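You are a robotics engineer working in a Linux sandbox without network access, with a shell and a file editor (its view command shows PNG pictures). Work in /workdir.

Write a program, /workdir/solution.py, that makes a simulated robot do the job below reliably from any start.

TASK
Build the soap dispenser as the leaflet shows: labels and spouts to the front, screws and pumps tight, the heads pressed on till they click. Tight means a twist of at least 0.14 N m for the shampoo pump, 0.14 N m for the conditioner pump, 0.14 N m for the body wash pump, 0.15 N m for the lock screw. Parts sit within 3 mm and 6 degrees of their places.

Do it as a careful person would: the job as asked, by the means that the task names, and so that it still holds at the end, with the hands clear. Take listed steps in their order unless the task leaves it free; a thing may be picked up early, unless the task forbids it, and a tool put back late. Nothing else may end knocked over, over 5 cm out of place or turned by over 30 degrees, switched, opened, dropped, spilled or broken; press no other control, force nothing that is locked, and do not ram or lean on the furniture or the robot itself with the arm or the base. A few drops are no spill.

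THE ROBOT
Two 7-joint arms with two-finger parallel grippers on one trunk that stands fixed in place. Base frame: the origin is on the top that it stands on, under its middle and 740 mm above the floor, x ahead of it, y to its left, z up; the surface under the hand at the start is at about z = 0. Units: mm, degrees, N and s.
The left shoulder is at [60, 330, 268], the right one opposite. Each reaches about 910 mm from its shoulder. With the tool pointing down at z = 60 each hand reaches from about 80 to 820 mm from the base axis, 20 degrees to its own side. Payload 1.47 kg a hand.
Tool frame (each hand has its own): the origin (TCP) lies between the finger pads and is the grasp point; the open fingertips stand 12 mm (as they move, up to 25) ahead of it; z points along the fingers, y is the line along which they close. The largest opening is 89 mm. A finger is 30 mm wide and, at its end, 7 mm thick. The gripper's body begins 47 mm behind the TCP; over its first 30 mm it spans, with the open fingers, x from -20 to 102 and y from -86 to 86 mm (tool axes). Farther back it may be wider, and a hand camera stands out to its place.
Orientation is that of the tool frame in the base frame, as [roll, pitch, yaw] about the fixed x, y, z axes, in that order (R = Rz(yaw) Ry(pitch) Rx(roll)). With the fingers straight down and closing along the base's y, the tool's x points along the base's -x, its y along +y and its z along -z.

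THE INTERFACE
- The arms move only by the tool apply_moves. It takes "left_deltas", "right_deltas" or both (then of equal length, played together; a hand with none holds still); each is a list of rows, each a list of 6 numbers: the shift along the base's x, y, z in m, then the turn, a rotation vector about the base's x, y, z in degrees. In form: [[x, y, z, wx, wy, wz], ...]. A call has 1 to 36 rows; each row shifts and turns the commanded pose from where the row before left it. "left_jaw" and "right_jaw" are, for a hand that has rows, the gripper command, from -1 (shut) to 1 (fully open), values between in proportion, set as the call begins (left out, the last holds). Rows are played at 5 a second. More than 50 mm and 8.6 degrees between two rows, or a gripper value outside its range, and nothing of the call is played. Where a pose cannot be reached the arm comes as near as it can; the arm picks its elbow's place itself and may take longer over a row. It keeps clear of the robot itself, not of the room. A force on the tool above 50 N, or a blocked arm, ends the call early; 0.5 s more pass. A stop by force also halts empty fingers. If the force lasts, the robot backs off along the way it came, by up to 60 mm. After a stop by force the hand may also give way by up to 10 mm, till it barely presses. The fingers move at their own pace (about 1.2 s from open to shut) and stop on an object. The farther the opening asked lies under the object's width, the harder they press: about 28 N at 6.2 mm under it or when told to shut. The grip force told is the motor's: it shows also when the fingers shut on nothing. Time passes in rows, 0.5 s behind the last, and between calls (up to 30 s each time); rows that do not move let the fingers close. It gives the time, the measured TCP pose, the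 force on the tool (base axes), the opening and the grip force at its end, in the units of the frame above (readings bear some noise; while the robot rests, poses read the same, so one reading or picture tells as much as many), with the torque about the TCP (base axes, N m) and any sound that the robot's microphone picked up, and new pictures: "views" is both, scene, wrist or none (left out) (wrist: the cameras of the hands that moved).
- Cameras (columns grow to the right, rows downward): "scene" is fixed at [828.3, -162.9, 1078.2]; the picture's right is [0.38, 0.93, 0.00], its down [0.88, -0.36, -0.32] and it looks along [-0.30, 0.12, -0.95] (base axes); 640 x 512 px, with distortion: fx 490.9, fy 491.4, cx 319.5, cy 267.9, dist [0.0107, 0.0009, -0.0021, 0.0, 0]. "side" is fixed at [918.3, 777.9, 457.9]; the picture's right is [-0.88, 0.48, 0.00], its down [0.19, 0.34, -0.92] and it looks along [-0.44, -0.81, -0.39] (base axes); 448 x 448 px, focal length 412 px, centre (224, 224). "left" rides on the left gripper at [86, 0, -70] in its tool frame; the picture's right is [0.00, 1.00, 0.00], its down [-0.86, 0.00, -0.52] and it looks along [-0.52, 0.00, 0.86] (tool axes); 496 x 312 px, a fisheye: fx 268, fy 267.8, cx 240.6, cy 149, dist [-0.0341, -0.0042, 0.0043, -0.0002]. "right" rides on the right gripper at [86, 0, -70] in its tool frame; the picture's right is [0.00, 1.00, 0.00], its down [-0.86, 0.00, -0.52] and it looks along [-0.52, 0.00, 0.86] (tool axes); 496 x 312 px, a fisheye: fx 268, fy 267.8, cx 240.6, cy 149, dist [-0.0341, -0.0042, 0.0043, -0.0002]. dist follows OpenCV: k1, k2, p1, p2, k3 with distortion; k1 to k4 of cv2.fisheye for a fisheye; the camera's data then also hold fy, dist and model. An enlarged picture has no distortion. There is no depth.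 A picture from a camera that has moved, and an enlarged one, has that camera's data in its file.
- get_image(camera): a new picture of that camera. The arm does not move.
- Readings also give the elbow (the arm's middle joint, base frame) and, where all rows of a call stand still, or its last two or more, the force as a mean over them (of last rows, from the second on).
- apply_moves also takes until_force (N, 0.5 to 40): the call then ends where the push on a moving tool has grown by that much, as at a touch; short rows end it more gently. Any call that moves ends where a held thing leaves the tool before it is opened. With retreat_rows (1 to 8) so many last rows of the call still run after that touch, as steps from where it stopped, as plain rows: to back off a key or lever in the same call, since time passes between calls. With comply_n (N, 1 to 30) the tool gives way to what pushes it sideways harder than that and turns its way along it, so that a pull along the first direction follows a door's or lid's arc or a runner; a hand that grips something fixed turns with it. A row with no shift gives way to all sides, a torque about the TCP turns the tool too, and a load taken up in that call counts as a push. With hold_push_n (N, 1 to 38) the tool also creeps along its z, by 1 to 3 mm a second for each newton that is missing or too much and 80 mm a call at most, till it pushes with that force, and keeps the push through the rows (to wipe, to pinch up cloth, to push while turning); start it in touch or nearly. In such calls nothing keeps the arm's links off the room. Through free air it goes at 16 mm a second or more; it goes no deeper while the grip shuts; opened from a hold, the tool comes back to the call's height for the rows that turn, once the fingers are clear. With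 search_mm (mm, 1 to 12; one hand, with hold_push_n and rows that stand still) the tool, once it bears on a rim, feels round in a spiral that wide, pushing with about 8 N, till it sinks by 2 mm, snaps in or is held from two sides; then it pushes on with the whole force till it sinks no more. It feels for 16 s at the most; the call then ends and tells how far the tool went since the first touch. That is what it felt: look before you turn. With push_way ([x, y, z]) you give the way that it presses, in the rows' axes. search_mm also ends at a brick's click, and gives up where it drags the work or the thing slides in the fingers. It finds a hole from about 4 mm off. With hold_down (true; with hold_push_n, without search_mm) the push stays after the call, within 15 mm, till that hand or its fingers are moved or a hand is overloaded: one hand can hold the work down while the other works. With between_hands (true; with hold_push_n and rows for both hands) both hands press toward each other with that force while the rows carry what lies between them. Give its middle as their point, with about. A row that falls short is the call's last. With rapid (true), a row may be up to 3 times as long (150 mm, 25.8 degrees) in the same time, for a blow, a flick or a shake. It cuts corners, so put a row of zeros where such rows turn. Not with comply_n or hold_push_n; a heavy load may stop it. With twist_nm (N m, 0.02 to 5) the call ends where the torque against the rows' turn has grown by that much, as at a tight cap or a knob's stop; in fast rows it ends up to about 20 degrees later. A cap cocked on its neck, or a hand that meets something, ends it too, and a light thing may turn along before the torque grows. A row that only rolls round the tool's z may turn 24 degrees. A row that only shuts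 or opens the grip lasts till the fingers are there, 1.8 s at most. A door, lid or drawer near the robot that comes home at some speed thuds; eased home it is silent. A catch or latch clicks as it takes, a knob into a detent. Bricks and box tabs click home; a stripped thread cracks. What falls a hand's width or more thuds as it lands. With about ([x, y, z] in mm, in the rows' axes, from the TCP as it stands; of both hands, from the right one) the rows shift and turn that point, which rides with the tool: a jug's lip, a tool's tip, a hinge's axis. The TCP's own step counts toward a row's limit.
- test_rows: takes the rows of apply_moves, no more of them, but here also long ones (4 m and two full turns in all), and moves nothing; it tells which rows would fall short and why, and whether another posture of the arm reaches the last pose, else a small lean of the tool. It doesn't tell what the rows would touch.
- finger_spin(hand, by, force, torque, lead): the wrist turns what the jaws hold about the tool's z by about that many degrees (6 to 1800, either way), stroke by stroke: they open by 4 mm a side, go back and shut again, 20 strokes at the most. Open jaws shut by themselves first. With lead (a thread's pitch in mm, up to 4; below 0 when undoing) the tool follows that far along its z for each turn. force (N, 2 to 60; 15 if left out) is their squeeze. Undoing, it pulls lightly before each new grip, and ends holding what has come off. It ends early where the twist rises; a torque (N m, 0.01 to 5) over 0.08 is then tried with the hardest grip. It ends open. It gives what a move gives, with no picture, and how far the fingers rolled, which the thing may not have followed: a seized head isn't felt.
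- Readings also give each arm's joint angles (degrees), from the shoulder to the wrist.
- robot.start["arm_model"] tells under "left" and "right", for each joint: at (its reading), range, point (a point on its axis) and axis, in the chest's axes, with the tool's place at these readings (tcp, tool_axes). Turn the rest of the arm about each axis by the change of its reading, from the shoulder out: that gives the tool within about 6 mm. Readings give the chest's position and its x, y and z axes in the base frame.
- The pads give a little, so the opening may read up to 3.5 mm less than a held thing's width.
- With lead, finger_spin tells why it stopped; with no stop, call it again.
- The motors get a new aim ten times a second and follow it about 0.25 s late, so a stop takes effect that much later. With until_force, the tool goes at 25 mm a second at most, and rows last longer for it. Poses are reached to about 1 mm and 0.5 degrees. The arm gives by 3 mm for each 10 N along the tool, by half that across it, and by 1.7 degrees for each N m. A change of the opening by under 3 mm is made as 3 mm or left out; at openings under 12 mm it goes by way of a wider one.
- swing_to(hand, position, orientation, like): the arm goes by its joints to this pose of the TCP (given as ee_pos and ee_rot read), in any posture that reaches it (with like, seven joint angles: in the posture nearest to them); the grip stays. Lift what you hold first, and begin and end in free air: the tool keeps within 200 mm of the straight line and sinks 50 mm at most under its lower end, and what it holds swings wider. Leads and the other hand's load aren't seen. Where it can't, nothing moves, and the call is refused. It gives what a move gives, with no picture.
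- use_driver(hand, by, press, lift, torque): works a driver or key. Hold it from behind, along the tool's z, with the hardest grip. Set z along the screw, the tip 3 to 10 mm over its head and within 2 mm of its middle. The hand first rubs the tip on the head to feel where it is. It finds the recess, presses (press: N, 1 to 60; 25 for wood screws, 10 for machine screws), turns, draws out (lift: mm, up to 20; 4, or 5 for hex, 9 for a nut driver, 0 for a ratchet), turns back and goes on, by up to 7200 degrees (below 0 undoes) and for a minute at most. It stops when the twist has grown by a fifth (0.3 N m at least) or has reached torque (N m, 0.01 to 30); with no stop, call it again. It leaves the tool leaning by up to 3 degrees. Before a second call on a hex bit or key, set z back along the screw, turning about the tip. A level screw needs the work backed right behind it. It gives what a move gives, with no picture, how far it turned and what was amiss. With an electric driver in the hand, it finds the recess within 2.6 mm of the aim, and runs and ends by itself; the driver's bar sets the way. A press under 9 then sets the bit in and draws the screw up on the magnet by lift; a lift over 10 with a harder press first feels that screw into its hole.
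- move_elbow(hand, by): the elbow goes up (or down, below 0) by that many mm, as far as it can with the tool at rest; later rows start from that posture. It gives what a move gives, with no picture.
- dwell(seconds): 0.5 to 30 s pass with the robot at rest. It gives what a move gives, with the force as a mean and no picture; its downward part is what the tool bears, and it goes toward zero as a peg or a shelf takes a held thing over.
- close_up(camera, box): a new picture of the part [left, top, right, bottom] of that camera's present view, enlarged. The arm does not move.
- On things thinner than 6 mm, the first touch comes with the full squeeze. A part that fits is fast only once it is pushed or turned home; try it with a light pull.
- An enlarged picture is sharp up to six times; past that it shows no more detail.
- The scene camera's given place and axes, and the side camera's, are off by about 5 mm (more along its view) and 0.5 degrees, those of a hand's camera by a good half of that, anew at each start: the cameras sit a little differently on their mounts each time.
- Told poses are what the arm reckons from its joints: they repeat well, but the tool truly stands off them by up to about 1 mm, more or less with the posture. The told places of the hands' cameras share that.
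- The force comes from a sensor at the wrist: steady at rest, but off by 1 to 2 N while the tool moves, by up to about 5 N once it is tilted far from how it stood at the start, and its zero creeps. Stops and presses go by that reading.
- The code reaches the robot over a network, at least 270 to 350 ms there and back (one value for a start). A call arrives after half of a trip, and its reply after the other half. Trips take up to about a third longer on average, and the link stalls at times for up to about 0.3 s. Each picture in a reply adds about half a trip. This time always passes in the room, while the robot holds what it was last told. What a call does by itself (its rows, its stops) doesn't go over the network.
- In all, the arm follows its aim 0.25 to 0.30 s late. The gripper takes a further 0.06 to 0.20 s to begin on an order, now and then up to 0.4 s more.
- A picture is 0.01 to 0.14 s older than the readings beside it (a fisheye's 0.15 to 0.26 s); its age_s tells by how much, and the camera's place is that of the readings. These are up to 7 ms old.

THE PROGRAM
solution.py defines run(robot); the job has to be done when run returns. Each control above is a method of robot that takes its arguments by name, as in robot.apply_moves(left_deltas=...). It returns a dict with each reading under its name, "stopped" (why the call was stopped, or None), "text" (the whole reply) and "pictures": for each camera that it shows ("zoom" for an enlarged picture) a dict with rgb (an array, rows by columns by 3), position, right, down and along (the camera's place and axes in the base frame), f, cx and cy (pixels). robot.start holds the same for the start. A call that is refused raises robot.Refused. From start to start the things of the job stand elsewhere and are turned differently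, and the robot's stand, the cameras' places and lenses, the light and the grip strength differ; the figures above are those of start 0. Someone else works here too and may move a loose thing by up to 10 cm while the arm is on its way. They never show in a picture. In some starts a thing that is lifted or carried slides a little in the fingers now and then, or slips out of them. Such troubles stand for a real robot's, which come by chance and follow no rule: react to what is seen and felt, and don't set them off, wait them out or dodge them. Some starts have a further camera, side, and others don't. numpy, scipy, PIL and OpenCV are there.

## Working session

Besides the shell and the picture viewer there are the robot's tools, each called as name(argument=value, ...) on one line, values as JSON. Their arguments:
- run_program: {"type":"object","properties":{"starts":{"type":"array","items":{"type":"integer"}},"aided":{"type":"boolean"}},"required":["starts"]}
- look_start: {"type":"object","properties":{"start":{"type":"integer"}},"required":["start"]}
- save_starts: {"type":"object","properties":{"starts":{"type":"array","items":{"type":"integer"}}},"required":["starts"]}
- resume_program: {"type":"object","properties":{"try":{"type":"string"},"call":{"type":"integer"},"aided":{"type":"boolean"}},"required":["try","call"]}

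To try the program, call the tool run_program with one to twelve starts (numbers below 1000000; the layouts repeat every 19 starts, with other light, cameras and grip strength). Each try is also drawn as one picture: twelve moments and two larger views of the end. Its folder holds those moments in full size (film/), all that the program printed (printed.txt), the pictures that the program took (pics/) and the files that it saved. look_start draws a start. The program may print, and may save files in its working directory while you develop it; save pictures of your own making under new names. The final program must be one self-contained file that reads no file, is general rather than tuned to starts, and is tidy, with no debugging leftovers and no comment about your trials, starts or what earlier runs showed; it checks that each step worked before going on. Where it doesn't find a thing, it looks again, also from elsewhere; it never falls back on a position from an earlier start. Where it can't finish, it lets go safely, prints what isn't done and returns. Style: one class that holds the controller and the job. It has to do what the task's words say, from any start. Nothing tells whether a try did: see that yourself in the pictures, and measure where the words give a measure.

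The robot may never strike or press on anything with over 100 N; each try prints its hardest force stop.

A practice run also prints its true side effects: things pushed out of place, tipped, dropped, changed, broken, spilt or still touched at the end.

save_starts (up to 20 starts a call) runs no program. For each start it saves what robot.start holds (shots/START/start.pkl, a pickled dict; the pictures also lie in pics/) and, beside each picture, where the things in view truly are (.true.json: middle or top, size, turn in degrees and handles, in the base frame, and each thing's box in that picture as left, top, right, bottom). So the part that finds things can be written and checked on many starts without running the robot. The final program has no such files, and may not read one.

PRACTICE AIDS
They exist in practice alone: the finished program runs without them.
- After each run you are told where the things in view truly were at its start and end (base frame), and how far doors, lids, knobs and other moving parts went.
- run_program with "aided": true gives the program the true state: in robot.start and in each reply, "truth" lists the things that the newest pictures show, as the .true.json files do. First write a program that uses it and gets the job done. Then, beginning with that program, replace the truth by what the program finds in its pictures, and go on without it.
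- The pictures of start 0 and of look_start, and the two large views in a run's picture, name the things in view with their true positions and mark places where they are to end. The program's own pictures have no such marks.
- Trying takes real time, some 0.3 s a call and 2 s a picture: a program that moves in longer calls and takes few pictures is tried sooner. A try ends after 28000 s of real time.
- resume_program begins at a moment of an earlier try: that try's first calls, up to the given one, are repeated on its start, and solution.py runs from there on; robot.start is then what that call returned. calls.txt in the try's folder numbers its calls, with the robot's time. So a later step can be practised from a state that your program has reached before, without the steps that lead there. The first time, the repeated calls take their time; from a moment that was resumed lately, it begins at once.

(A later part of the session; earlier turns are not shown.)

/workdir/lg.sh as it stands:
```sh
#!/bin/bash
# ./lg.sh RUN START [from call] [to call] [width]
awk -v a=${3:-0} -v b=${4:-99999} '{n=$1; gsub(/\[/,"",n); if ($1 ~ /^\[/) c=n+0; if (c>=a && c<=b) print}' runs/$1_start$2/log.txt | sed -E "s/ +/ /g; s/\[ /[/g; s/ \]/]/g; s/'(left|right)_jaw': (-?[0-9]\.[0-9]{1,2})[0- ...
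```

```bash
cd /workdir; cat src/b_vision.py; diff /tmp/src_014/d_search.py src/d_search.py | head -40; cat dev/sc1.py dev/fitlib.py
```

```text
# ---------------------------------------------------------------- solid models

# An upright prism with a rounded rectangle as its outline. Its kind is "body", "hole" or
# "mark" (an outline on a top).
Solid = namedtuple("Solid", "width depth radius low high x y kind", defaults=(0.0, 0.0, "body"))


def rod(diameter, low, high, x=0.0, y=0.0, kind="body"):
    return Solid(diameter, diameter, diameter / 2, low, high, x, y, kind)


@lru_cache(maxsize=None)
def outline(solid, step):
    """Points round a solid's outline, about step apart, and their outward normals."""
    points, normals = [], []
    half = np.array([solid.width, solid.depth]) / 2 - solid.radius
    corners = half * np.array([[1, 1], [-1, 1], [-1, -1], [1, -1]])
    for k in range(4):
        count = max(1, round(solid.radius * math.pi / 2 / step))
        angles = (k + (np.arange(count) + 0.5) / count) * math.pi / 2
        arc = np.stack([np.cos(angles), np.sin(angles)], 1)
        points.append(corners[k] + solid.radius * arc)
        normals.append(arc)
        side = corners[(k + 1) % 4] - corners[k]
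        count = round(np.linalg.norm(side) / step)
        points.append(corners[k] + np.outer((np.arange(count) + 0.5) / max(count, 1), side))
        facing = np.array([math.cos((k + 1) * math.pi / 2), math.sin((k + 1) * math.pi / 2)])
        points[-1] = points[-1] + solid.radius * facing
        normals.append(np.tile(facing, (count, 1)))
    return np.vstack(points) + [solid.x, solid.y], np.vstack(normals)


@lru_cache(maxsize=None)
def surface(model):
    """Points all over a model."""
    points = []
    for solid in model:
        if solid.kind == "body":
            rim, middle = outline(solid, 4.0)[0], np.array([solid.x, solid.y])
            rings = [(rim, z) for z in np.linspace(solid.low, solid.high, math.ceil((solid.high - solid.low) / 12) + 1)]
            rings += [(middle + share * (rim[::2] - middle), z) for share in (0.3, 0.65) for z in (solid.low, solid.high)]
            points += [np.column_stack([ring, np.full(len(ring), z)]) for ring, z in rings]
    return np.vstack(points)


def extent(solid, directions):
    """How far a solid's outline extends along each of these level directions."""
    half = np.array([solid.width, solid.depth]) / 2 - solid.radius
    return np.abs(directions) @ half + solid.radius + directions @ [solid.x, solid.y]


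def widened(solid, by):
    return solid._replace(width=solid.width + 2 * by, depth=solid.depth + 2 * by, radius=max(solid.radius + by, 0.1))


def grown(model, by):
    return tuple(widened(solid, by)._replace(low=solid.low - by, high=solid.high + by) for solid in model)


MAP = (1800, 3200)  # cells of half a mm, from the base forward and to both sides


def cells(points):
    return np.round(2 * points[:, :2] + [0, MAP[1] / 2]).astype(np.int32)


def relief(things, margin):
    """A map of how high the things (models and poses) reach, each widened by a margin."""
    blocks = []
    for model, pose in things:
        for solid in model:
            solid = widened(solid, margin if solid.kind == "body" else -margin)
            if solid.kind != "mark" and min(solid.width, solid.depth) > 1:
                rim = outline(solid, 2.0)[0]
                points = apply(pose, np.vstack([np.insert(rim, 2, z, 1) for z in (solid.low, solid.high)]))
                low, high = points[:, 2].min(), points[:, 2].max()
                blocks.append((high, high if solid.kind == "body" else low, cv2.convexHull(cells(points)[:, ::-1])))
    heights = np.zeros(MAP, np.float32)
    for _, level, hull in sorted(blocks, key=lambda block: block[0]):
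        cv2.fillConvexPoly(heights, hull, level)
    return heights


def ground(heights, points):
    """The heights of a relief under points."""
    return heights[tuple(np.clip(cells(points), 0, np.array(MAP) - 1).T)]


def headroom(heights, points):
    return points[:, 2] - ground(heights, points)


COMPASS = np.array([[math.cos(k * math.pi / 8), math.sin(k * math.pi / 8)] for k in range(16)])
FACES = np.vstack([np.column_stack([COMPASS, np.zeros(16)]), [[0, 0, 1], [0, 0, -1]]])


def hidden(model, points, eye):
    """Which points the model's solids hide from the eye (all in the model's frame)."""
    start, rate = points @ FACES.T, (eye - points) @ FACES.T
    rate = np.where(np.abs(rate) < 1e-9, 1e-9, rate)

    def passage(solid, growth):
        cross = (np.append(extent(solid, COMPASS), [solid.high, -solid.low]) + growth - start) / rate
        return np.where(rate < 0, cross, 0).max(1, initial=0), np.where(rate > 0, cross, 1).min(1, initial=1)

    holes = [passage(solid, 0.25) for solid in model if solid.kind == "hole"]
    result = np.zeros(len(points), bool)
    for solid in model:
        if solid.kind == "body":
            enter, leave = passage(solid, -0.35)
            result |= np.all([enter < leave, *((first > enter) | (last < leave) for first, last in holes)], 0)
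    return result


def contour(model, eye, step):
    """Points on the model's edges, their tangents, and whether the eye sees them."""
    points, tangents = [], []
    for solid in model:
        rim, normals = outline(solid, step)
        for z in {solid.high, solid.low}:
            points.append(np.column_stack([rim, np.full(len(rim), z)]))
            tangents.append(np.column_stack([-normals[:, 1], normals[:, 0], np.zeros(len(rim))]))
        if solid.kind == "body" and solid.high - solid.low > 5:
            angles = np.radians(np.arange(0.5, 360))
            round_ = np.stack([np.cos(angles), np.sin(angles)], 1)
            facing = round_ @ eye[:2] - extent(solid, round_) > 0
            half = np.array([solid.width, solid.depth]) / 2 - solid.radius
            count = round((solid.high - solid.low) / step)
            heights = solid.low + (np.arange(count) + 0.5) / max(count, 1) * (solid.high - solid.low)
            for normal in round_[facing != np.roll(facing, 1)]:
                foot = np.sign(normal) * half + solid.radius * normal + [solid.x, solid.y]
                points.append(np.column_stack([np.tile(foot, (count, 1)), heights]))
                tangents.append(np.tile([0.0, 0.0, 1.0], (count, 1)))
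    points = np.vstack(points)
    return points, np.vstack(tangents), ~hidden(model, points, eye)


# ---------------------------------------------------------------- pictures

def camera_pose(picture):
    pose = np.eye(4)
    pose[:3] = np.column_stack([picture[k] for k in ("right", "down", "along", "position")])
    pose[:3, :3] = Rotation.from_matrix(pose[:3, :3]).as_matrix()
    return pose


def make_view(picture, mount, screens=()):
    """A picture with its camera's pose, corrected by mount. Screens: (model, pose) in its way."""
    told = camera_pose(picture)
    image = cv2.GaussianBlur(picture["rgb"].astype(np.float32), (0, 0), 0.9)
    noise = float(np.quantile(np.sqrt((np.diff(image, axis=1) ** 2).mean(2)), 0.4))
    return dict(picture, told=told, pose=told @ mount, image=image, noise=noise, screens=list(screens), fields={})


def shrunk(picture, factor):
    """An enlarged picture with fewer pixels, and so with less noise."""
    if factor >= 1:
        return picture
    rgb = cv2.resize(picture["rgb"].astype(np.float32), None, fx=factor, fy=factor, interpolation=cv2.INTER_AREA)
    return dict(picture, rgb=rgb, f=picture["f"] * factor, fy=picture.get("fy", picture["f"]) * factor,
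                **{key: (picture[key] + 0.5) * factor - 0.5 for key in ("cx", "cy")})


def project(view, points, pose=None):
    local = apply(inv(view["pose"] if pose is None else pose), points)
    x, y, z = local[..., 0], local[..., 1], local[..., 2]
    if view.get("model") == "fisheye":
        radius = np.hypot(x, y) + 1e-9
        angle = np.arctan2(radius, z)
        scale = angle * np.polyval(np.append(view["dist"][::-1], 1), angle ** 2) / radius
        x, y = x * scale, y * scale
    else:
        x, y = x / np.maximum(z, 1e-3), y / np.maximum(z, 1e-3)
        if view.get("model") == "radial":
            k1, k2, p1, p2, k3 = view["dist"]
            r2 = x * x + y * y
            gain = 1 + r2 * (k1 + r2 * (k2 + r2 * k3))
            x, y = (x * gain + 2 * p1 * x * y + p2 * (r2 + 2 * x * x),
                    y * gain + 2 * p2 * x * y + p1 * (r2 + 2 * y * y))
    return np.stack([view["cx"] + view["f"] * x, view["cy"] + view.get("fy", view["f"]) * y], -1)


def sample(image, pixels):
    pixels = np.asarray(pixels, np.float32)
    grid = pixels.reshape(len(pixels), -1, 2)
    values = cv2.remap(image, grid, None, cv2.INTER_LINEAR, borderMode=cv2.BORDER_REPLICATE)
    return values.reshape(pixels.shape[:-1] + image.shape[2:])


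def in_sight(view, points, others=()):
    pixels = project(view, points)
    seen = ((pixels > 3) & (pixels < np.array(view["image"].shape[1::-1]) - 4)).all(-1)
    for model, pose in view["screens"] + list(others):
        back = inv(pose)
        seen[seen] = ~hidden(model, apply(back, points[seen]), apply(back, view["pose"][:3, 3]))
    return seen


def grain(view, point):
    """The size of a pixel at a point, in mm."""
    return 0.1 / max(np.linalg.norm(np.diff(project(view, [point, point + 0.1 * view["pose"][:3, 0]]), axis=0)), 1e-3)


def visible_edges(view, model, pose, step, others=()):
    """The model's edge points that a view shows, with their pixels and normals in the picture."""
    points, tangents, seen = contour(model, apply(inv(pose), view["pose"][:3, 3]), step)
    seen[seen] = in_sight(view, apply(pose, points[seen]), others)
    points, tangents = points[seen], tangents[seen]
    pixels = project(view, apply(pose, points))
    along = project(view, apply(pose, points + 0.1 * tangents)) - pixels
    along /= np.linalg.norm(along, axis=1, keepdims=True) + 1e-9
    return points, pixels, along[:, ::-1] * [1, -1]


def edge_field(image, blur):
    """Thin edges as a blurred field of doubled normal angles: about 1 long on a clear edge."""
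    light = np.log(image + 14.0)
    gx, gy = (cv2.Sobel(light, cv2.CV_32F, dx, 1 - dx, scale=0.125) for dx in (1, 0))
    xx, yy, xy = (gx * gx).mean(2), (gy * gy).mean(2), (gx * gy).mean(2)
    power = xx + yy
    angle = 0.5 * np.arctan2(2 * xy, xx - yy)
    rows, columns = np.indices(power.shape, np.float32)
    ridge = np.ones(power.shape, bool)
    for way in (1, -1):
        ridge &= power >= cv2.remap(power, columns + way * np.cos(angle), rows + way * np.sin(angle), cv2.INTER_LINEAR)
    field = np.dstack([xx - yy, 2 * xy]) * (ridge / (power + 0.02 ** 2))[..., None]
    field = cv2.GaussianBlur(field.astype(np.float32), (0, 0), blur) * (2.5 * blur)
    return field / np.maximum(np.linalg.norm(field, axis=2, keepdims=True), 1)


def doubled(normals):
    return np.stack([normals[..., 0] ** 2 - normals[..., 1] ** 2, 2 * normals[..., 0] * normals[..., 1]], -1)


def nearest_edges(view, pixels, normals, window):
    """For each pixel the offset along its normal to the best edge within window, and its trust."""
    offsets = np.arange(-math.ceil(window) - 2, math.ceil(window) + 2.1, 0.5)
    line = pixels[:, None] + offsets[None, :, None] * normals[:, None]
    sideways = normals[:, None, ::-1] * [1.2, -1.2]
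    profile = sum(sample(view["image"], line + k * sideways) for k in (-1, 0, 1)) / 3
    slope = np.sqrt(((profile[:, 2:] - profile[:, :-2]) ** 2).mean(2))
    faint = 0.02 * (profile[:, 2:-2].mean(2) + 14.0) + view["noise"]
    peak = (slope[:, 1:-1] >= slope[:, 2:]) & (slope[:, 1:-1] > slope[:, :-2])
    trust = peak * slope[:, 1:-1] ** 2 / (slope[:, 1:-1] ** 2 + faint ** 2)
    best = np.argmax(trust * np.exp(-(offsets[2:-2] / window) ** 2), axis=1)
    index = np.arange(len(best))
    before, at, after = (slope[index, best + k] for k in range(3))
    found = offsets[2:-2][best] + 0.25 * np.clip((after - before) / (2 * at - before - after + 1e-6), -1, 1)
    return found, trust[index, best] * (np.abs(found) <= window)


def stepped(pose, pivot, step):
    """A pose after a step (a shift and a rotation vector) in the pivot's frame."""
    return pivot @ nudge(step) @ inv(pivot) @ pose


def motion(view, points, pose, pivot):
    """How the pixels of model points move with six small steps of the model."""
    base = project(view, apply(pose, points))
    after = [project(view, apply(stepped(pose, pivot, step), points)) for step in 0.01 * np.eye(6)]
    return (np.stack(after, -1) - base[..., None]) / 0.01


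def spacing(model):
    """A step between edge points that suits the model's size."""
    size = max(max(s.width, s.depth, s.high - s.low) for s in model)
    return float(np.clip(size / 50, 0.6, 2.5))


def edge_terms(view, model, pose, pivot, window, others):
    """Linear equations (rows, offsets, weights) that draw a model onto the edges of one view."""
    points, pixels, normals = visible_edges(view, model, pose, spacing(model), others)
    if len(points) < 5:
        return np.zeros((0, 6)), np.zeros(0), np.zeros(0)
    size = grain(view, apply(pose, points.mean(0)))
    window = max(window / size, 1.5)
    offsets, trust = nearest_edges(view, pixels, normals, window)
    rows = np.einsum("ni,nij->nj", normals, motion(view, points, pose, pivot))
    return rows, offsets, trust / (1 + (offsets / (0.4 * window)) ** 2)


def agreement(views, model, pose, others=(), window=0.45):
    """The share of the model's visible edges that the views bear out."""
    trusts = [np.zeros(5)]
    for view in views:
        points, pixels, normals = visible_edges(view, model, pose, spacing(model), others)
        if len(points):
            near = max(window / grain(view, apply(pose, points.mean(0))), 1.0)
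            trusts.append(nearest_edges(view, pixels, normals, near)[1])
    return float(np.concatenate(trusts).mean())


def refine(views, model, pose, pivot, slack, others=(), windows=(1.5, 1.0, 0.7, 0.5, 0.4, 0.4)):
    """Draws a pose onto the nearest edges. Slack: how free each of its six steps is, 0 for fixed."""
    slack = np.asarray(slack, float)
    total = np.zeros(6)
    for window in windows:
        terms = [edge_terms(view, model, pose, pivot, window, others) for view in views]
        rows, offsets, weights = (np.concatenate(part) for part in zip(*terms))
        rows = rows * slack
        normal = rows.T @ (rows * 0.2 * weights[:, None]) + np.eye(6)
        step = np.linalg.solve(normal, rows.T @ (0.2 * weights * offsets) - total)
        total += step
        pose = stepped(pose, pivot, step * slack)
    return pose


def scan(views, model, pose, pivot, spans, step, others):
    """Tries a lattice of small steps (spans: six half widths) from a pose; gives the best three."""
    lever = np.abs(apply(inv(pivot) @ pose, surface(model))).max()
    pitches = np.array([step] * 3 + [math.degrees(1.5 * step / lever)] * 3)
    axes = [pitch * np.arange(-count, count + 1) for pitch, count in zip(pitches, np.floor(spans / pitches + 0.3))]
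    lattice = np.stack(np.meshgrid(*axes, indexing="ij"), -1).reshape(-1, 6).astype(np.float32)
    scores = np.zeros(len(lattice))
    for view in views:
        points, pixels, normals = visible_edges(view, model, pose, spacing(model), others)
        if len(points) < 5:
            continue
        every = slice(None, None, 1 + len(points) // 250)
        blur = round(max(0.6 * step / grain(view, apply(pose, points.mean(0))), 1.0), 1)
        if blur not in view["fields"]:
            view["fields"][blur] = edge_field(view["image"], blur)
        moves = motion(view, points[every], pose, pivot).astype(np.float32)
        for first in range(0, len(lattice), 4000):
            tried = pixels[every] + np.tensordot(lattice[first:first + 4000], moves, (1, 2))
            values = sample(view["fields"][blur], tried) * doubled(normals[every])
            scores[first:first + 4000] += np.maximum(values.sum(2), 0).sum(1) * every.step
    poses = []
    while len(poses) < 3 and scores.max() >= 0:
        best = lattice[np.argmax(scores)]
        poses.append(stepped(pose, pivot, best))
        scores[(np.abs(lattice - best) <= 2.5 * pitches).all(1)] = -1
    return poses


def fit(views, model, pose, spans, others=(), step=1.0, pivot=None):
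    """The pose near this one that suits the views best, and their agreement with it.

    The spans bound the six steps, which are taken about the pivot or else in a level frame.
    """
    pivot = flat(*pose[:3, 3], yaw_of(pose)) if pivot is None else pivot
    poses = [refine(views, model, start, pivot, spans, others, (1.2 * step, 0.8 * step, 0.6, 0.4, 0.4))
             for start in scan(views, model, pose, pivot, spans, step, others)]
    return best_of((each, agreement(views, model, each, others)) for each in poses)


def best_of(fits):
    return max(fits, key=lambda each: each[1])


def calibrate(sightings):
    """Finds a camera's mount, and the level poses of things that stand on the table.

    A sighting is a model and a list of views, each with the model's pose as that view shows it.
    """
    marks = [(index, view, visible_edges(view, model, pose, 8.0)[0], pose)
             for index, (model, seen) in enumerate(sightings) for view, pose in seen]

    def unpack(values):
        return nudge(values[:6]), [flat(x, y, 0, yaw) for x, y, yaw in values[6:].reshape(-1, 3)]

    def errors(values):
        mount, poses = unpack(values)
        offsets = [(project(view, apply(poses[index], points), view["told"] @ mount)
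                    - project(view, apply(pose, points))).ravel() / math.sqrt(len(points))
                   for index, view, points, pose in marks]
        return np.concatenate([*offsets, values[:6] * [0.03, 0.03, 0.02, 0.3, 0.3, 0.3]])

    starts = [(*seen[0][1][:2, 3], yaw_of(seen[0][1])) for _, seen in sightings]
    return unpack(least_squares(errors, np.append(np.zeros(6), starts)).x)
74,82c74,107
< def blackness(views, pose, others):
<     """How much of a screw at this pose shows darker than what lies round it."""
<     axis = apply(pose, [[0, 0, z] for z in range(2, 24, 2)])
<     shares = [np.zeros(1)]
<     for view in views:
<         points = axis[in_sight(view, axis, others)]
<         if len(points):
<             shares.append(sample(view["image"], project(view, points)).mean(1) < 0.65 * np.median(view["image"]))
<     return float(np.concatenate(shares).mean())
---
> def darkness(view, point):
>     """How much darker than their surroundings the narrow things near a point show, from 0 to 1."""
>     size = 2 * round(7 / grain(view, point)) + 1
>     light = np.log(view["image"].max(2) + 4)
>     return np.clip(cv2.morphologyEx(light, cv2.MORPH_BLACKHAT, np.ones((size, size))) / 0.8, 0, 1)
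> 
> 
> def silhouette(view, dark, pose, others, shifts):
>     """For level shifts of a screw's pose: how much darker it shows than a narrow band round it."""
>     eye = apply(inv(pose), view["pose"][:3, 3])
>     across = np.array([-eye[1], eye[0], 0]) / np.linalg.norm(eye[:2])
>     spots = np.array([side * across + [0, 0, z] for z in np.arange(-5.25, 30, 1.5) for side in np.arange(-7.2, 7.3, 1.2)])
>     behind = spots + 0.3 * (spots - eye)
>     inner, rim, outer = (hidden(grown(SCREW, by), behind, eye) for by in (0, 0.9, 2.4))
>     points = apply(pose, spots)
>     weights = in_sight(view, apply(pose, spots + 0.03 * (eye - spots)), others) * inner / inner.sum()
>     weights = weights - in_sight(view, points) * (outer & ~rim) / (outer & ~rim).sum()
>     used = weights != 0
>     return sample(dark, project(view, points[used] + shifts[:, None])) @ weights[used] if used.any() else np.zeros(len(shifts))
> 
> 
> def fit_screw(views, starts, span, others):
>     """The screw's pose within span of one of the starts that suits the views best, and its score."""
>     darks = [darkness(view, starts[0][:3, 3]) for view in views]
> 
>     def best_near(start, offsets):
>         shifts = np.array([(x, y, 0.0) for x, y in product(offsets, repeat=2)])
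>         scores = np.mean([silhouette(view, dark, start, others, shifts) for view, dark in zip(views, darks)], 0)
>         return shift(*shifts[scores.argmax()]) @ start, scores.max()
exec(open('/workdir/dev/fitlib.py').read())
S=pickle.load(open('/tmp/screws.pkl','rb')); ims=[]
for key,f in S.items():
    views=[review(v) for v in f['views']]; others=[(M(m),p) for m,p in f['others']]; t=time.time()
    mid=apply(f['start'],[0,0,12]); floor=4 if f['start'][2,3]>3.5 else 0
    if f['tag']=='inspect':
        starts=[shift(*mid[:2],floor)]+[flat(*mid[:2],floor,y)@LYING for y in range(0,360,10)]; span=14
    else:
        starts=[shift(*mid)@turn(z=y)@shift(*-mid)@f['start'] for y in((0,) if upright(f['start']) else(0,-8,8,-16,16))]; span=8
    p,sc=fit_screw(views,starts,span,others)
    d=lambda q:f"{apply(q,[0,0,12])[:2].round(1)} "+('up' if upright(q) else f'y{yaw_of(q):.0f}')
    print(key,f['tag'][:3],'old',d(f['pose']),f"{f['score']:.2f}",' new',d(p),f'{sc:.2f} ag {agreement(views,SCREW,p,others):.2f} {time.time()-t:.1f}s')
exec(open('/workdir/dev/vis.py').read())
def six(p): return np.array([*p[:3,3],*Rotation.from_matrix(p[:3,:3]).as_rotvec(degrees=True)])
def M(m): return tuple(Solid(*s) for s in m)
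def load(run):
    F=pickle.load(open((glob.glob(f"/workdir/runs/{run}/fits.pkl")+glob.glob(f"/workdir/runs/{run}*/fits.pkl"))[0],'rb'))
    for f in F:
        f['model']=M(f['model']); f['others']=[(M(m),p) for m,p in f['others']]
        f['views']=[review(v) for v in f['views']]
    return F
```

```bash
cd /workdir; cat dev/pk.py; cat lq.sh; ls runs | tail -14; for d in runs/014_*; do echo -n "${d#runs/014_start}: "; grep -h "\] short \(pan\|grid\|yoke\)" $d/log.txt | awk '{n=$4; s=$NF; if(n!=p){printf " | %s:",n; p=n}; printf " %s",s}' | cut -c1-260; echo; done
```

```text
import sys,re,glob
run=sys.argv[1]; pat=sys.argv[2] if len(sys.argv)>2 else ''
for f in sorted(glob.glob(f'/workdir/runs/{run}*/log.txt')):
    cur=None; out=[]
    for l in open(f):
        m=re.match(r'\[(\d+) \d+\] short (.*?) \[\s*(\S+)\s+(\S+)\s*\] (\S+)',l)
        if m:
            if not cur or cur[0]!=m[2] or (float(m[3])==0 and float(m[4])==0): cur=[m[2],m[1],[]]; out.append(cur)
            cur[2].append((float(m[3]),float(m[4]),float(m[5])))
    print(f.split('/')[-2][-2:],' | '.join(f"{''.join(w[0] for w in n.split()) if ' ' in n else n}@{c}:{len(v)}"+(f"({v[-1][0]:.1f},{v[-1][1]:.1f})" if len(v)>1 else '')+(f"[{min(x[2] for x in v[:-1])}..{max(x[2] for x in v[:-1])}]" if len(v)>1 else '')+f"{v[-1][2]}" for n,c,v in out if re.search(pat,n)))
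#!/bin/bash
# short log
./lg.sh $1 $2 ${3:-0} ${4:-99999} 400 | grep -v "CHECKPOINT" | sed -E "s/ T \[[^]]*\]//; s/ J \[[^]]*\]//; s/'until_force'/uf/; s/ [0-9.]+s$//; s/stopped in row/STOP/" | cut -c1-${5:-170}
013_start53
013_start56
014_start59
014_start60
014_start63
014_start65
014_start66
014_start67
014_start68
014_start71
014_start72
014_start73
014_start74
014_start75
59:  | pan: 2.6 1.8 3.9 -0.0 | grid: 9.0 9.5 9.4 10.2 10.5 11.0 10.1 10.3 10.5 10.7 10.0 10.3 8.9 10.2 10.3 10.3 10.3 9.8 10.9 10.3 9.9 10.1 10.3 -0.2 | yoke: 20.6 20.6 20.4 20.7 20.7 20.7 20.5 20.7 20.9 20.6 -0.6

60:  | pan: 3.4 1.5 | grid: 0.2 | yoke: 21.3 21.2 21.2 21.3 21.6 21.4 21.3 21.6 21.4 21.4 21.3 21.4 21.0 21.2 21.2 21.2 21.4 21.4 21.3 21.5 21.4 21.3 21.2 21.4 21.4 21.2 21.3 21.3 21.8 21.3 21.3 21.4 21.2 21.3 21.3 21.3 21.8 21.4 21.3 21.3 21.3 21.3 21.4 21.3 21.3

63:  | pan: 3.0 1.8 -0.1 | grid: 0.2 | yoke: 21.1 21.4 21.3 21.4 21.4 21.4 21.2 21.3 21.2 21.1 21.0 21.4 21.3 21.3 21.2 21.2 21.4 21.5 21.1 21.3 21.3 21.2 21.1 21.0 21.4 21.2 21.3 21.3 21.2 20.5 21.3 21.2 21.1 21.3 21.1 21.1 21.1 21.2 21.4 21.2 21.3 21.3 21.2 21.4

65:  | pan: -0.7 | grid: -0.3 | yoke: 19.6 19.6 20.1 20.3 20.1 -0.9

66:  | pan: 0.1 | grid: 10.1 10.4 0.6 | yoke: 21.1 21.2 21.2 21.4 21.1 21.3 21.7 21.0 20.9 21.2 -0.2

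67:  | grid: -1.9 | yoke: -0.1

68:  | pan: 1.9 1.3 | grid: 1.5 | yoke: 20.6 20.8 20.8 21.0 21.0 20.7 20.9 21.0 20.9 20.9 20.6 21.0 20.9 20.9 20.7 20.7 20.7 21.3 20.5 20.8 20.6 20.7 20.9 20.8 20.6 20.9 20.7 20.7 20.7 20.9 20.7 20.8 21.0 20.6 20.9 20.7 20.7 20.9 20.6 20.7 20.8 21.0 20.7 20.7 20.9

71:  | pan: 0.2 | grid: 10.2 12.1 11.0 11.1 11.1 11.0 11.0 10.3 11.5 11.1 11.1 11.5 10.7 11.3 11.1 11.0 11.1 11.0 11.1 11.2 11.2 11.2 11.9 1.3 | yoke: 21.7 21.3 21.5 21.5 21.8 21.5 21.6 21.6 21.5 21.5 21.4 21.7 21.6 21.8 21.5 21.8 21.6 21.6 21.5 21.7 21.5 21.4 21.

72:  | pan: -0.5 | grid: 9.5 8.8 8.7 9.5 9.5 9.7 9.6 9.4 9.9 10.0 9.6 9.6 8.7 9.3 9.5 9.5 9.9 9.6 9.7 9.6 9.8 9.7 9.4 9.4 9.3 9.1 9.4 9.8 9.6 9.6 9.1 10.1 9.5 9.5 9.5 9.5 9.4 9.6 9.8 9.5 9.5 9.6 9.4 9.3 9.5 9.6 -0.7 | yoke: 21.5 22.3 21.6 21.6 21.6 21.8 21.5 21.5 

73:  | pan: -0.7 | grid: 9.7 10.4 9.4 9.6 9.7 -0.0 | yoke: 20.2 20.3 20.7 20.4 19.8 20.1 20.6 20.5 20.9 20.1 20.6 20.6 20.6 20.4 20.8 20.5 20.6 20.6 20.5 20.9 20.6 20.4 20.3 20.3 20.3 20.5 20.3 -0.6

74:  | pan: -0.3 | grid: 10.0 10.4 9.9 9.6 10.4 10.6 10.3 10.5 10.3 10.3 10.2 10.2 10.4 9.7 11.0 10.3 10.3 10.4 10.3 10.3 10.3 10.2 9.8 10.4 10.3 10.2 0.1

75:  | pan: -0.8 | grid: -1.4 | yoke: 21.2 21.3 21.4 21.5 21.3 21.5 21.0 21.4 21.3 21.3 21.2 21.4 21.1 21.2 21.3 21.5 21.4 21.0 21.4 21.0 21.2 21.2 21.3 0.2
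```

```bash
cd /workdir; for d in runs/014_*; do echo "${d#runs/014_start}: $(grep -h 'TRUE.*pan' $d/log.txt | tail -1 | sed 's/.*TRUE//') | $(grep -h 'TRUE.*grid' $d/log.txt | tail -1| sed 's/.*TRUE//') | $(grep -h 'TRUE.*yoke' $d/log.txt | tail -1| sed 's/.*TRUE//') | $(grep -h 'TRUE.*stand' $d/log.txt | tail -1| sed 's/.*TRUE//')"; done; grep -n "seated pan\|seated grid" runs/014_*/log.txt | sed 's/runs.014_start//; s/log.txt:[0-9]*://' | cut -c1-110
```

```text
59:  drip pan [501.0, -36.0, 17.0] -158.0 tilt 0 |  drip grid [501.0, -36.0, 26.0] -158.0 tilt 0 |  bottle yoke [480.0, 15.0, 118.0] -158.0 tilt 0 | 
60:  drip pan [455.0, 36.0, 17.0] 9.0 tilt 0 |  drip grid [455.0, 36.0, 26.0] -171.0 tilt 0 |  bottle yoke [482.0, -304.0, 17.0] 90.0 tilt 0 | 
63:  drip pan [569.0, 11.0, 17.0] 110.0 tilt 0 |  drip grid [569.0, 12.0, 26.0] 110.0 tilt 0 |  bottle yoke [537.0, -335.0, 17.0] 85.0 tilt 0 | 
65:  drip pan [504.0, 82.0, 17.0] -35.0 tilt 0 |  drip grid [504.0, 82.0, 26.0] 145.0 tilt 0 |  bottle yoke [474.0, 38.0, 118.0] -36.0 tilt 0 | 
66:  drip pan [577.0, 62.0, 17.0] -27.0 tilt 0 |  drip grid [577.0, 61.0, 26.0] 153.0 tilt 0 |  bottle yoke [551.0, 15.0, 118.0] -27.0 tilt 0 | 
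67:  |  drip grid [524.0, -85.0, 22.0] 98.0 tilt 0 |  bottle yoke [578.0, -79.0, 118.0] -82.0 tilt 1 |  dispenser stand [557.0, -82.0, 58.0] -82.0 tilt 0
68:  drip pan [529.0, 63.0, 17.0] -17.0 tilt 0 |  drip grid [529.0, 63.0, 26.0] 163.0 tilt 1 |  bottle yoke [541.0, -265.0, 17.0] 90.0 tilt 0 | 
71:  drip pan [440.0, -64.0, 17.0] -151.0 tilt 0 |  drip grid [440.0, -63.0, 26.0] -151.0 tilt 0 |  bottle yoke [444.0, -363.0, 17.0] 86.0 tilt 0 |  dispenser stand [424.0, -34.0, 58.0] 29.0 tilt 0
72:  drip pan [545.0, -77.0, 17.0] 145.0 tilt 0 |  drip grid [545.0, -77.0, 26.0] 145.0 tilt 0 |  bottle yoke [447.0, -407.0, 12.0] 121.0 tilt 2 | 
73:  drip pan [503.0, 59.0, 17.0] 75.0 tilt 0 |  drip grid [502.0, 60.0, 26.0] 75.0 tilt 0 |  bottle yoke [556.0, 46.0, 118.0] 75.0 tilt 0 | 
74:  drip pan [506.0, 88.0, 17.0] 69.0 tilt 0 |  drip grid [507.0, 89.0, 26.0] -111.0 tilt 0 |  | 
75:  drip pan [576.0, -153.0, 17.0] -149.0 tilt 0 |  drip grid [577.0, -153.0, 26.0] 31.0 tilt 0 |  bottle yoke [551.0, -106.0, 118.0] -148.0 tilt 0 | 
59/[48 632] seated pan True [ 0.18 -0.12 -1.03  0.    0.   -0.08]
59/[126 1369] seated grid True [ 0.06  0.62 -0.25  0.    0.    0.03]
60/[43 566] seated pan True [ 0.88 -0.01 -0.2   0.    0.   -0.08]
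60/[62 736] seated grid True [ 0.25 -0.69  0.48  0.    0.    0.09]
63/[44 606] seated pan True [ 0.13  0.37  0.15  0.    0.   -0.26]
63/[63 784] seated grid True [ 0.06 -0.07  0.05  0.    0.   -0.32]
65/[42 620] seated pan True [-0.26  0.12 -0.    0.    0.    0.19]
65/[61 801] seated grid True [ 0.54 -0.21  0.2   0.    0.    0.1 ]
66/[43 583] seated pan True [ 0.2  -0.07 -0.18  0.    0.   -0.08]
66/[66 781] seated grid True [ 1.79 -0.48  0.25  0.    0.   -0.07]
67/[78 1043] seated grid True [ 0.1   0.24 -2.21  0.    0.   -0.01]
68/[44 606] seated pan True [ 0.12 -0.4  -1.59  0.    0.    0.02]
68/[63 767] seated grid True [ 0.2  -0.88  0.27  0.    0.   -0.19]
71/[46 695] seated pan True [-0.1   0.03 -0.2   0.    0.   -0.18]
71/[124 1328] seated grid True [-0.09  0.3   0.3   0.    0.    0.21]
72/[42 601] seated pan True [-0.05  0.    0.02  0.    0.    0.07]
72/[176 1888] seated grid True [ 1.63  0.16  0.78  0.    0.   -0.23]
73/[42 585] seated pan True [-0.02  0.65 -0.52  0.    0.   -0.11]
73/[71 817] seated grid True [ 0.58  1.02 -0.43  0.    0.   -0.09]
74/[42 607] seated pan True [-0.04  0.3  -0.28  0.    0.    0.02]
74/[126 1380] seated grid True [ 0.3  -1.02 -0.5   0.    0.   -0.04]
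75/[41 606] seated pan True [ 0.9  -0.15  0.46  0.    0.   -0.57]
75/[59 773] seated grid True [-0.49  0.48  0.12  0.    0.   -0.46]
```

```bash
cd /workdir; grep -h -A1 "search_mm" runs/01[23]_*/log.txt | grep TEXT | sed 's/.*TEXT//' | cut -c1-330 | head -12; grep -h "finger_spin" -A1 runs/014_start67/log.txt | sed -E "s/ T \[[^]]*\]//; s/ J \[[^]]*\]//" | cut -c1-420 | head -24
```

```text
 the left tool went since the first touch: [-2.7, 3.4, -6.1] / stopped in row 3 (left hand): it sank and bears again, or is held from two sides; the commanded pose is now the measured one
 the left tool went since the first touch: [-1.2, 1.7, -5.8] / stopped in row 3 (left hand): it sank and bears again, or is held from two sides; the commanded pose is now the measured one
 the left tool went since the first touch: [-1.8, 1.2, -5.8] / stopped in row 3 (left hand): it sank and bears again, or is held from two sides; the commanded pose is now the measured one
 the right tool went since the first touch: [-1.3, 0.1, -6.1] / stopped in row 3 (right hand): it sank and bears again, or is held from two sides; the commanded pose is now the measured one
 the left tool went since the first touch: [0.2, -0.7, -17.4] / heard: snap / stopped in row 3 (left hand): it sank and bears again, or is held from two sides; the commanded pose is now the measured one
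 the right tool went since the first touch: [-1.3, -0.6, -6.0] / stopped in row 3 (right hand): it sank and bears again, or is held from two sides; the commanded pose is now the measured one
 the left tool went since the first touch: [0.5, 1.9, -9.8] / stopped in row 3 (left hand): it sank and bears again, or is held from two sides; the commanded pose is now the measured one
[266 3478]     r finger_spin {'hand': 'right', 'by': 1800, 'lead': 1.0, 'force': 15, 'torque': 0.24} t872 [ 591.1 -180.5  151.9] y215 l0.8 F [-0.6  0.  -0.5] gap 15.0 0.2  {'fingers rolled': 880.0, 'strokes': 8}
[266 3478]       TEXT fingers rolled: 880.0 / strokes: 8
--
[274 4054]     r finger_spin {'hand': 'right', 'by': 1800, 'lead': 1.0, 'force': 15, 'torque': 0.24} t951 [ 590.9 -180.4  146.9] y215 l0.8 F [-0.8 -0.4  0.2] gap 16.4 0.0  {'fingers rolled': 1060.0, 'strokes': 7}
[274 4054]       TEXT fingers rolled: 1060.0 / strokes: 7
--
[283 4581]     r finger_spin {'hand': 'right', 'by': 1800, 'lead': 1.0, 'force': 15, 'torque': 0.24} t1036 [ 591.1 -180.6  147.8] y216 l0.7 F [-0.8 -0.2 -0.6] gap 16.4 0.0  {'fingers rolled': 1060.0, 'strokes': 7}
[283 4581]       TEXT fingers rolled: 1060.0 / strokes: 7
--
[291 4935]     r finger_spin {'hand': 'right', 'by': 1800, 'lead': 1.0, 'force': 15, 'torque': 0.24} t1096 [ 590.  -180.9  148.3] y216 l0.8 F [-1.  -0.1 -0.5] gap 16.4 0.1 it turns too hard, {'fingers rolled': 480.0, 'strokes': 5}
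[291 4935]       TEXT fingers rolled: 480.0 / strokes: 5 / stopped: it turns too hard, or the strokes slip, at about 0.21 N m
--
[299 5298]     r finger_spin {'hand': 'right', 'by': 1800, 'lead': 1.0, 'force': 15, 'torque': 0.24} t1172 [563.   25.5 151.9] y-23 l0.3 F [-0.9  0.1 -0.7] gap 15.7 0.0  {'fingers rolled': 777.0, 'strokes': 7}
[299 5298]       TEXT fingers rolled: 777.0 / strokes: 7
--
[307 5735]     r finger_spin {'hand': 'right', 'by': 1800, 'lead': 1.0, 'force': 15, 'torque': 0.24} t1248 [562.9  25.6 148.4] y225 l0.8 F [-0.8 -0.3 -0.5] gap 16.1 0.0  {'fingers rolled': 1070.0, 'strokes': 7}
[307 5735]       TEXT fingers rolled: 1070.0 / strokes: 7
--
[315 6133]     r finger_spin {'hand': 'right', 'by': 1800, 'lead': 1.0, 'force': 15, 'torque': 0.24} t1332 [562.6  25.3 148.3] y225 l0.8 F [-0.9 -0.1 -0.3] gap 16.4 0.0  {'fingers rolled': 890.0, 'strokes': 9}
[315 6133]       TEXT fingers rolled: 890.0 / strokes: 9
--
[323 6454]     r finger_spin {'hand': 'right', 'by': 1800, 'lead': 1.0, 'force': 15, 'torque': 0.24} t1402 [563.6  25.6 148.2] y-10 l0.3 F [-1.1 -0.4 -0.2] gap 15.7 0.1 it turns too hard, {'fingers rolled': 570.0, 'strokes': 7}
[323 6454]       TEXT fingers rolled: 570.0 / strokes: 7 / stopped: it turns too hard, or the strokes slip, at about 0.23 N m
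```

```bash
cd /workdir; grep -H "FAILED\|slid " runs/01[0-4]_*/log.txt | sed 's/runs.//; s/_start/\//; s/.log.txt:/ /' | grep -v "does not go into\|key does not" | cut -c1-150; grep -h "TEXT.*stopped" runs/014_*/log.txt | grep -i "rolled" | sed 's/.*stopped://' | sed -E 's/[0-9]+ deg/N deg/' | sort | uniq -c
```

```text
013/38 [27 382] FAILED the yoke there is no way to grip the yoke
013/38 [33 543] FAILED the yoke there is no way to grip the yoke
013/39 [51 593] slid orange flask [  0.36   0.02 -14.95  -0.01  -0.33   0.01] 0.6216187825598019 0.7887523448304092
013/39 [84 1025] FAILED the orange pump the orange pump does not sit in its place
013/39 [101 1210] FAILED the orange pump the orange pump is not to be found
013/40 [22 387] FAILED the yoke there is no way to grip the yoke
013/40 [29 553] FAILED the yoke there is no way to grip the yoke
013/41 [25 333] FAILED finding the parts the right camera does not show the stand where it was
013/41 [53 646] FAILED the yoke there is no way to grip the yoke
013/41 [59 757] FAILED the yoke there is no way to grip the yoke
013/42 [82 1087] FAILED the orange head the orange head is not where it should be
013/43 [51 607] FAILED the drip grid the grid slipped out of the fingers
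013/43 [86 951] slid blue flask [ 1.26 -0.09  1.33  0.09 -1.24 -0.02] 0.7305277271890173 0.8295723314490169
013/43 [153 2256] FAILED the blue head the blue head does not sit in its place
013/43 [159 2329] FAILED the blue head there is no way to grip the blue head
013/46 [60 806] FAILED the yoke there is no way to grip the yoke
013/46 [66 871] FAILED the yoke there is no way to grip the yoke
013/47 [115 1634] slid blue pump [-9.44  0.03  1.11  0.01  5.25 -0.01] 0.6048081046488428 0.8130880494111328
013/47 [125 1851] FAILED the blue pump the blue pump does not sit in its place
013/48 [25 378] FAILED the yoke there is no way to grip the yoke
013/48 [31 559] FAILED the yoke there is no way to grip the yoke
013/52 [63 728] FAILED the yoke there is no way to grip the yoke
013/52 [69 791] FAILED the yoke there is no way to grip the yoke
013/53 [25 415] FAILED the yoke there is no way to grip the yoke
013/53 [31 565] FAILED the yoke there is no way to grip the yoke
013/56 [25 424] FAILED the yoke there is no way to grip the yoke
013/56 [31 549] FAILED the yoke there is no way to grip the yoke
014/59 [157 1651] slid green flask [-1.04  0.06 -2.28  0.08  0.17 -0.07] 0.6115268767369086 0.7723564479243139
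014/59 [271 2782] FAILED the first screw the first screw is not where it should be
014/59 [291 3159] FAILED the first screw the first screw is not where it should be
014/59 [312 3431] FAILED the first screw the first screw is not where it should be
014/59 [338 3772] FAILED the second screw the left hand was stopped: stopped in row 2 (left hand): the arm was blocked (forearm on something outside);
014/59 [393 4544] FAILED the second screw the second screw slipped out of the fingers
014/59 [451 5289] FAILED the second screw a screw is not to be found
014/59 [502 6270] FAILED the green pump the green pump met something over its place
014/59 [552 7521] FAILED the orange head there is no way to grip the orange head
014/59 [558 7629] FAILED the orange head there is no way to grip the orange head
014/59 [562 7735] FAILED the orange head there is no way to grip the orange head
014/59 [563 7796] FAILED the green head there is no way to grip the green head
014/59 [567 7882] FAILED the green head there is no way to grip the green head
014/59 [571 7988] FAILED the green head there is no way to grip the green head
014/59 [572 8052] FAILED the blue head there is no way to grip the blue head
014/59 [576 8144] FAILED the blue head there is no way to grip the blue head
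014/59 [580 8271] FAILED the blue head there is no way to grip the blue head
014/60 [54 659] slid grid [-0.4   0.46 -4.21  0.08 -0.51  0.13] 0.4544387393034901 0.881025506744107
014/60 [112 1094] slid blue flask [-1.12 -0.19 -4.95 -0.06  0.43 -0.02] 0.6358010169044508 0.8171659074403953
014/65 [179 1926] slid yoke [ 0.88  0.01  1.36 -0.   -0.54  0.04] 0.7725223043388493 0.8573747136872681
014/65 [229 2510] FAILED the first screw the first screw is not where it should be
014/65 [250 2763] FAILED the first screw the first screw is not where it should be
014/65 [270 3141] FAILED the first screw the first screw is not where it should be
014/65 [276 3214] FAILED the second screw the fingers met something over the second screw
014/65 [297 3574] FAILED the second screw the fingers met something over the second screw
014/65 [318 3979] FAILED the second screw the fingers met something over the second screw
014/65 [368 4913] FAILED the green pump the green pump met something over its place
014/65 [412 5869] FAILED the blue pump the blue pump met something over its place
014/66 [80 876] slid orange flask [ 1.13 -0.27 -1.85 -0.14 -0.77 -0.01] 0.7039170341013964 0.8157956692541755
014/66 [83 903] slid orange flask [-0.59 -0.01 -2.4  -0.01  0.4  -0.02] 0.7061860263066825 0.7914420544007502
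014/66 [237 2302] FAILED the first screw the first screw is not where it should be
014/66 [258 2532] FAILED the first screw the first screw is not where it should be
014/66 [279 2843] FAILED the first screw the first screw is not where it should be
014/66 [359 5995] FAILED turning in the second screw the second screw does not turn home
014/67 [32 523] FAILED the drip pan the fingers did not close on the pan
014/67 [45 711] FAILED the drip pan the fingers did not close on the pan
014/67 [58 902] FAILED the drip pan the fingers did not close on the pan
014/67 [85 1094] FAILED the blue flask the fingers met something over the blue flask
014/67 [93 1258] FAILED the blue flask the blue flask is not where it was
014/67 [110 1478] slid blue flask [  0.93  -0.07 -10.41  -0.19  -1.1   -0.02] 0.6066864461536515 0.8073962015558535
014/67 [185 2255] FAILED the yoke the yoke is not where it should be
014/67 [337 6551] slid key [-0.76  0.11 -2.29  0.01  0.34  0.01] 0.6121003253528705 0.7606913502399738
014/67 [428 7762] slid key [-1.05 -0.04  1.13 -0.03  0.66 -0.01] 0.760835881344974 0.8619517190381885
014/68 [79 882] slid orange flask [ 0.29 -0.39  2.69 -0.17  1.22 -0.07] 0.7214818685519986 0.8251095863770525
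014/68 [257 3007] slid green flask [ 3.24 -0.49  0.32 -0.16 -1.26 -0.11] 0.7694276439622768 0.8529631826935745
014/68 [331 3962] slid blue flask [ 0.97 -0.55  1.3  -0.13  0.08  0.  ] 0.6817729723229373 0.8433562262078463
014/72 [34 541] slid pan [-0.88 -0.25 -5.76 -0.08 -0.43  0.05] 0.5061849574749192 0.7843197015082014
014/72 [258 2567] slid blue flask [ 3.08 -0.04  0.66 -0.05 -1.91  0.02] 0.7657850829101879 0.8512575588884941
014/72 [315 3220] slid blue flask [ 1.26 -0.07 -2.11 -0.06 -0.9   0.04] 0.6452780788034402 0.8585788318934153
014/72 [375 4010] slid blue flask [-3.61  0.14 -1.4   0.09  2.3  -0.02] 0.7737595816263808 0.8919088986967474
014/72 [442 4627] FAILED the yoke the yoke slipped out of the fingers
014/72 [453 4788] FAILED the yoke the fingers did not close on the yoke
014/73 [326 3492] slid first screw [-2.65 -0.09 -2.42 -0.05  1.14 -0.  ] 0.8417209341840924 0.9362308494398527
014/73 [354 3824] FAILED the second screw the second screw is not where it should be
014/73 [370 4026] FAILED the second screw the second screw is not where it should be
014/73 [386 4192] FAILED the second screw the second screw is not where it should be
014/73 [444 6997] FAILED turning in the first screw the first screw does not turn home
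014/73 [506 9808] FAILED turning in the first screw the first screw does not turn home
014/73 [651 12542] FAILED the blue head the blue head is not where it should be
014/73 [658 12617] FAILED the blue head there is no way to grip the blue head
014/73 [662 12726] FAILED the blue head there is no way to grip the blue head
014/74 [141 1535] slid orange flask [-0.24 -0.03 -3.01 -0.1   0.27  0.01] 0.7100715543034718 0.813455736713001
014/74 [221 2362] slid blue flask [-0.19  0.03 -4.4  -0.06 -0.24 -0.02] 0.6021940381566094 0.8164012068554983
014/74 [388 4340] slid blue flask [ 1.54  0.05 -3.77  0.07 -1.82 -0.05] 0.648494315280446 0.8205988754909554
014/75 [190 2092] slid blue flask [-1.58 -0.48 -1.4   0.01 -0.04 -0.07] 0.4998539998661727 0.7383482689330481
014/75 [193 2125] slid blue flask [ 2.6  -0.46 -0.7  -0.09 -1.52 -0.05] 0.5529677753846319 0.6806892430193511
014/75 [248 2686] slid blue flask [-4.59  0.04 -0.85  0.08  1.42  0.02] 0.5933616480921732 0.7811232643757815
014/75 [353 3964] FAILED the first screw the first screw is not where it should be
014/75 [373 4196] FAILED the first screw the first screw is not where it should be
014/75 [393 4456] FAILED the first screw the first screw is not where it should be
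014/75 [406 4705] FAILED the second screw the fingers met something over the second screw
014/75 [426 4950] FAILED the second screw the second screw is not where it should be
014/75 [450 5269] FAILED the second screw the fingers did not close on the second screw
014/75 [462 5430] slid orange pump [-1.34 -0.03 -2.22  0.   -0.03  0.  ] 0.6174866479241113 0.718691065961468
014/75 [499 6328] FAILED the green pump the green pump met something over its place
      1  it turns too hard, or the strokes slip, at about 0.21 N m
      1  it turns too hard, or the strokes slip, at about 0.23 N m
     19  the twist at the wrist rose to the torque asked for
```

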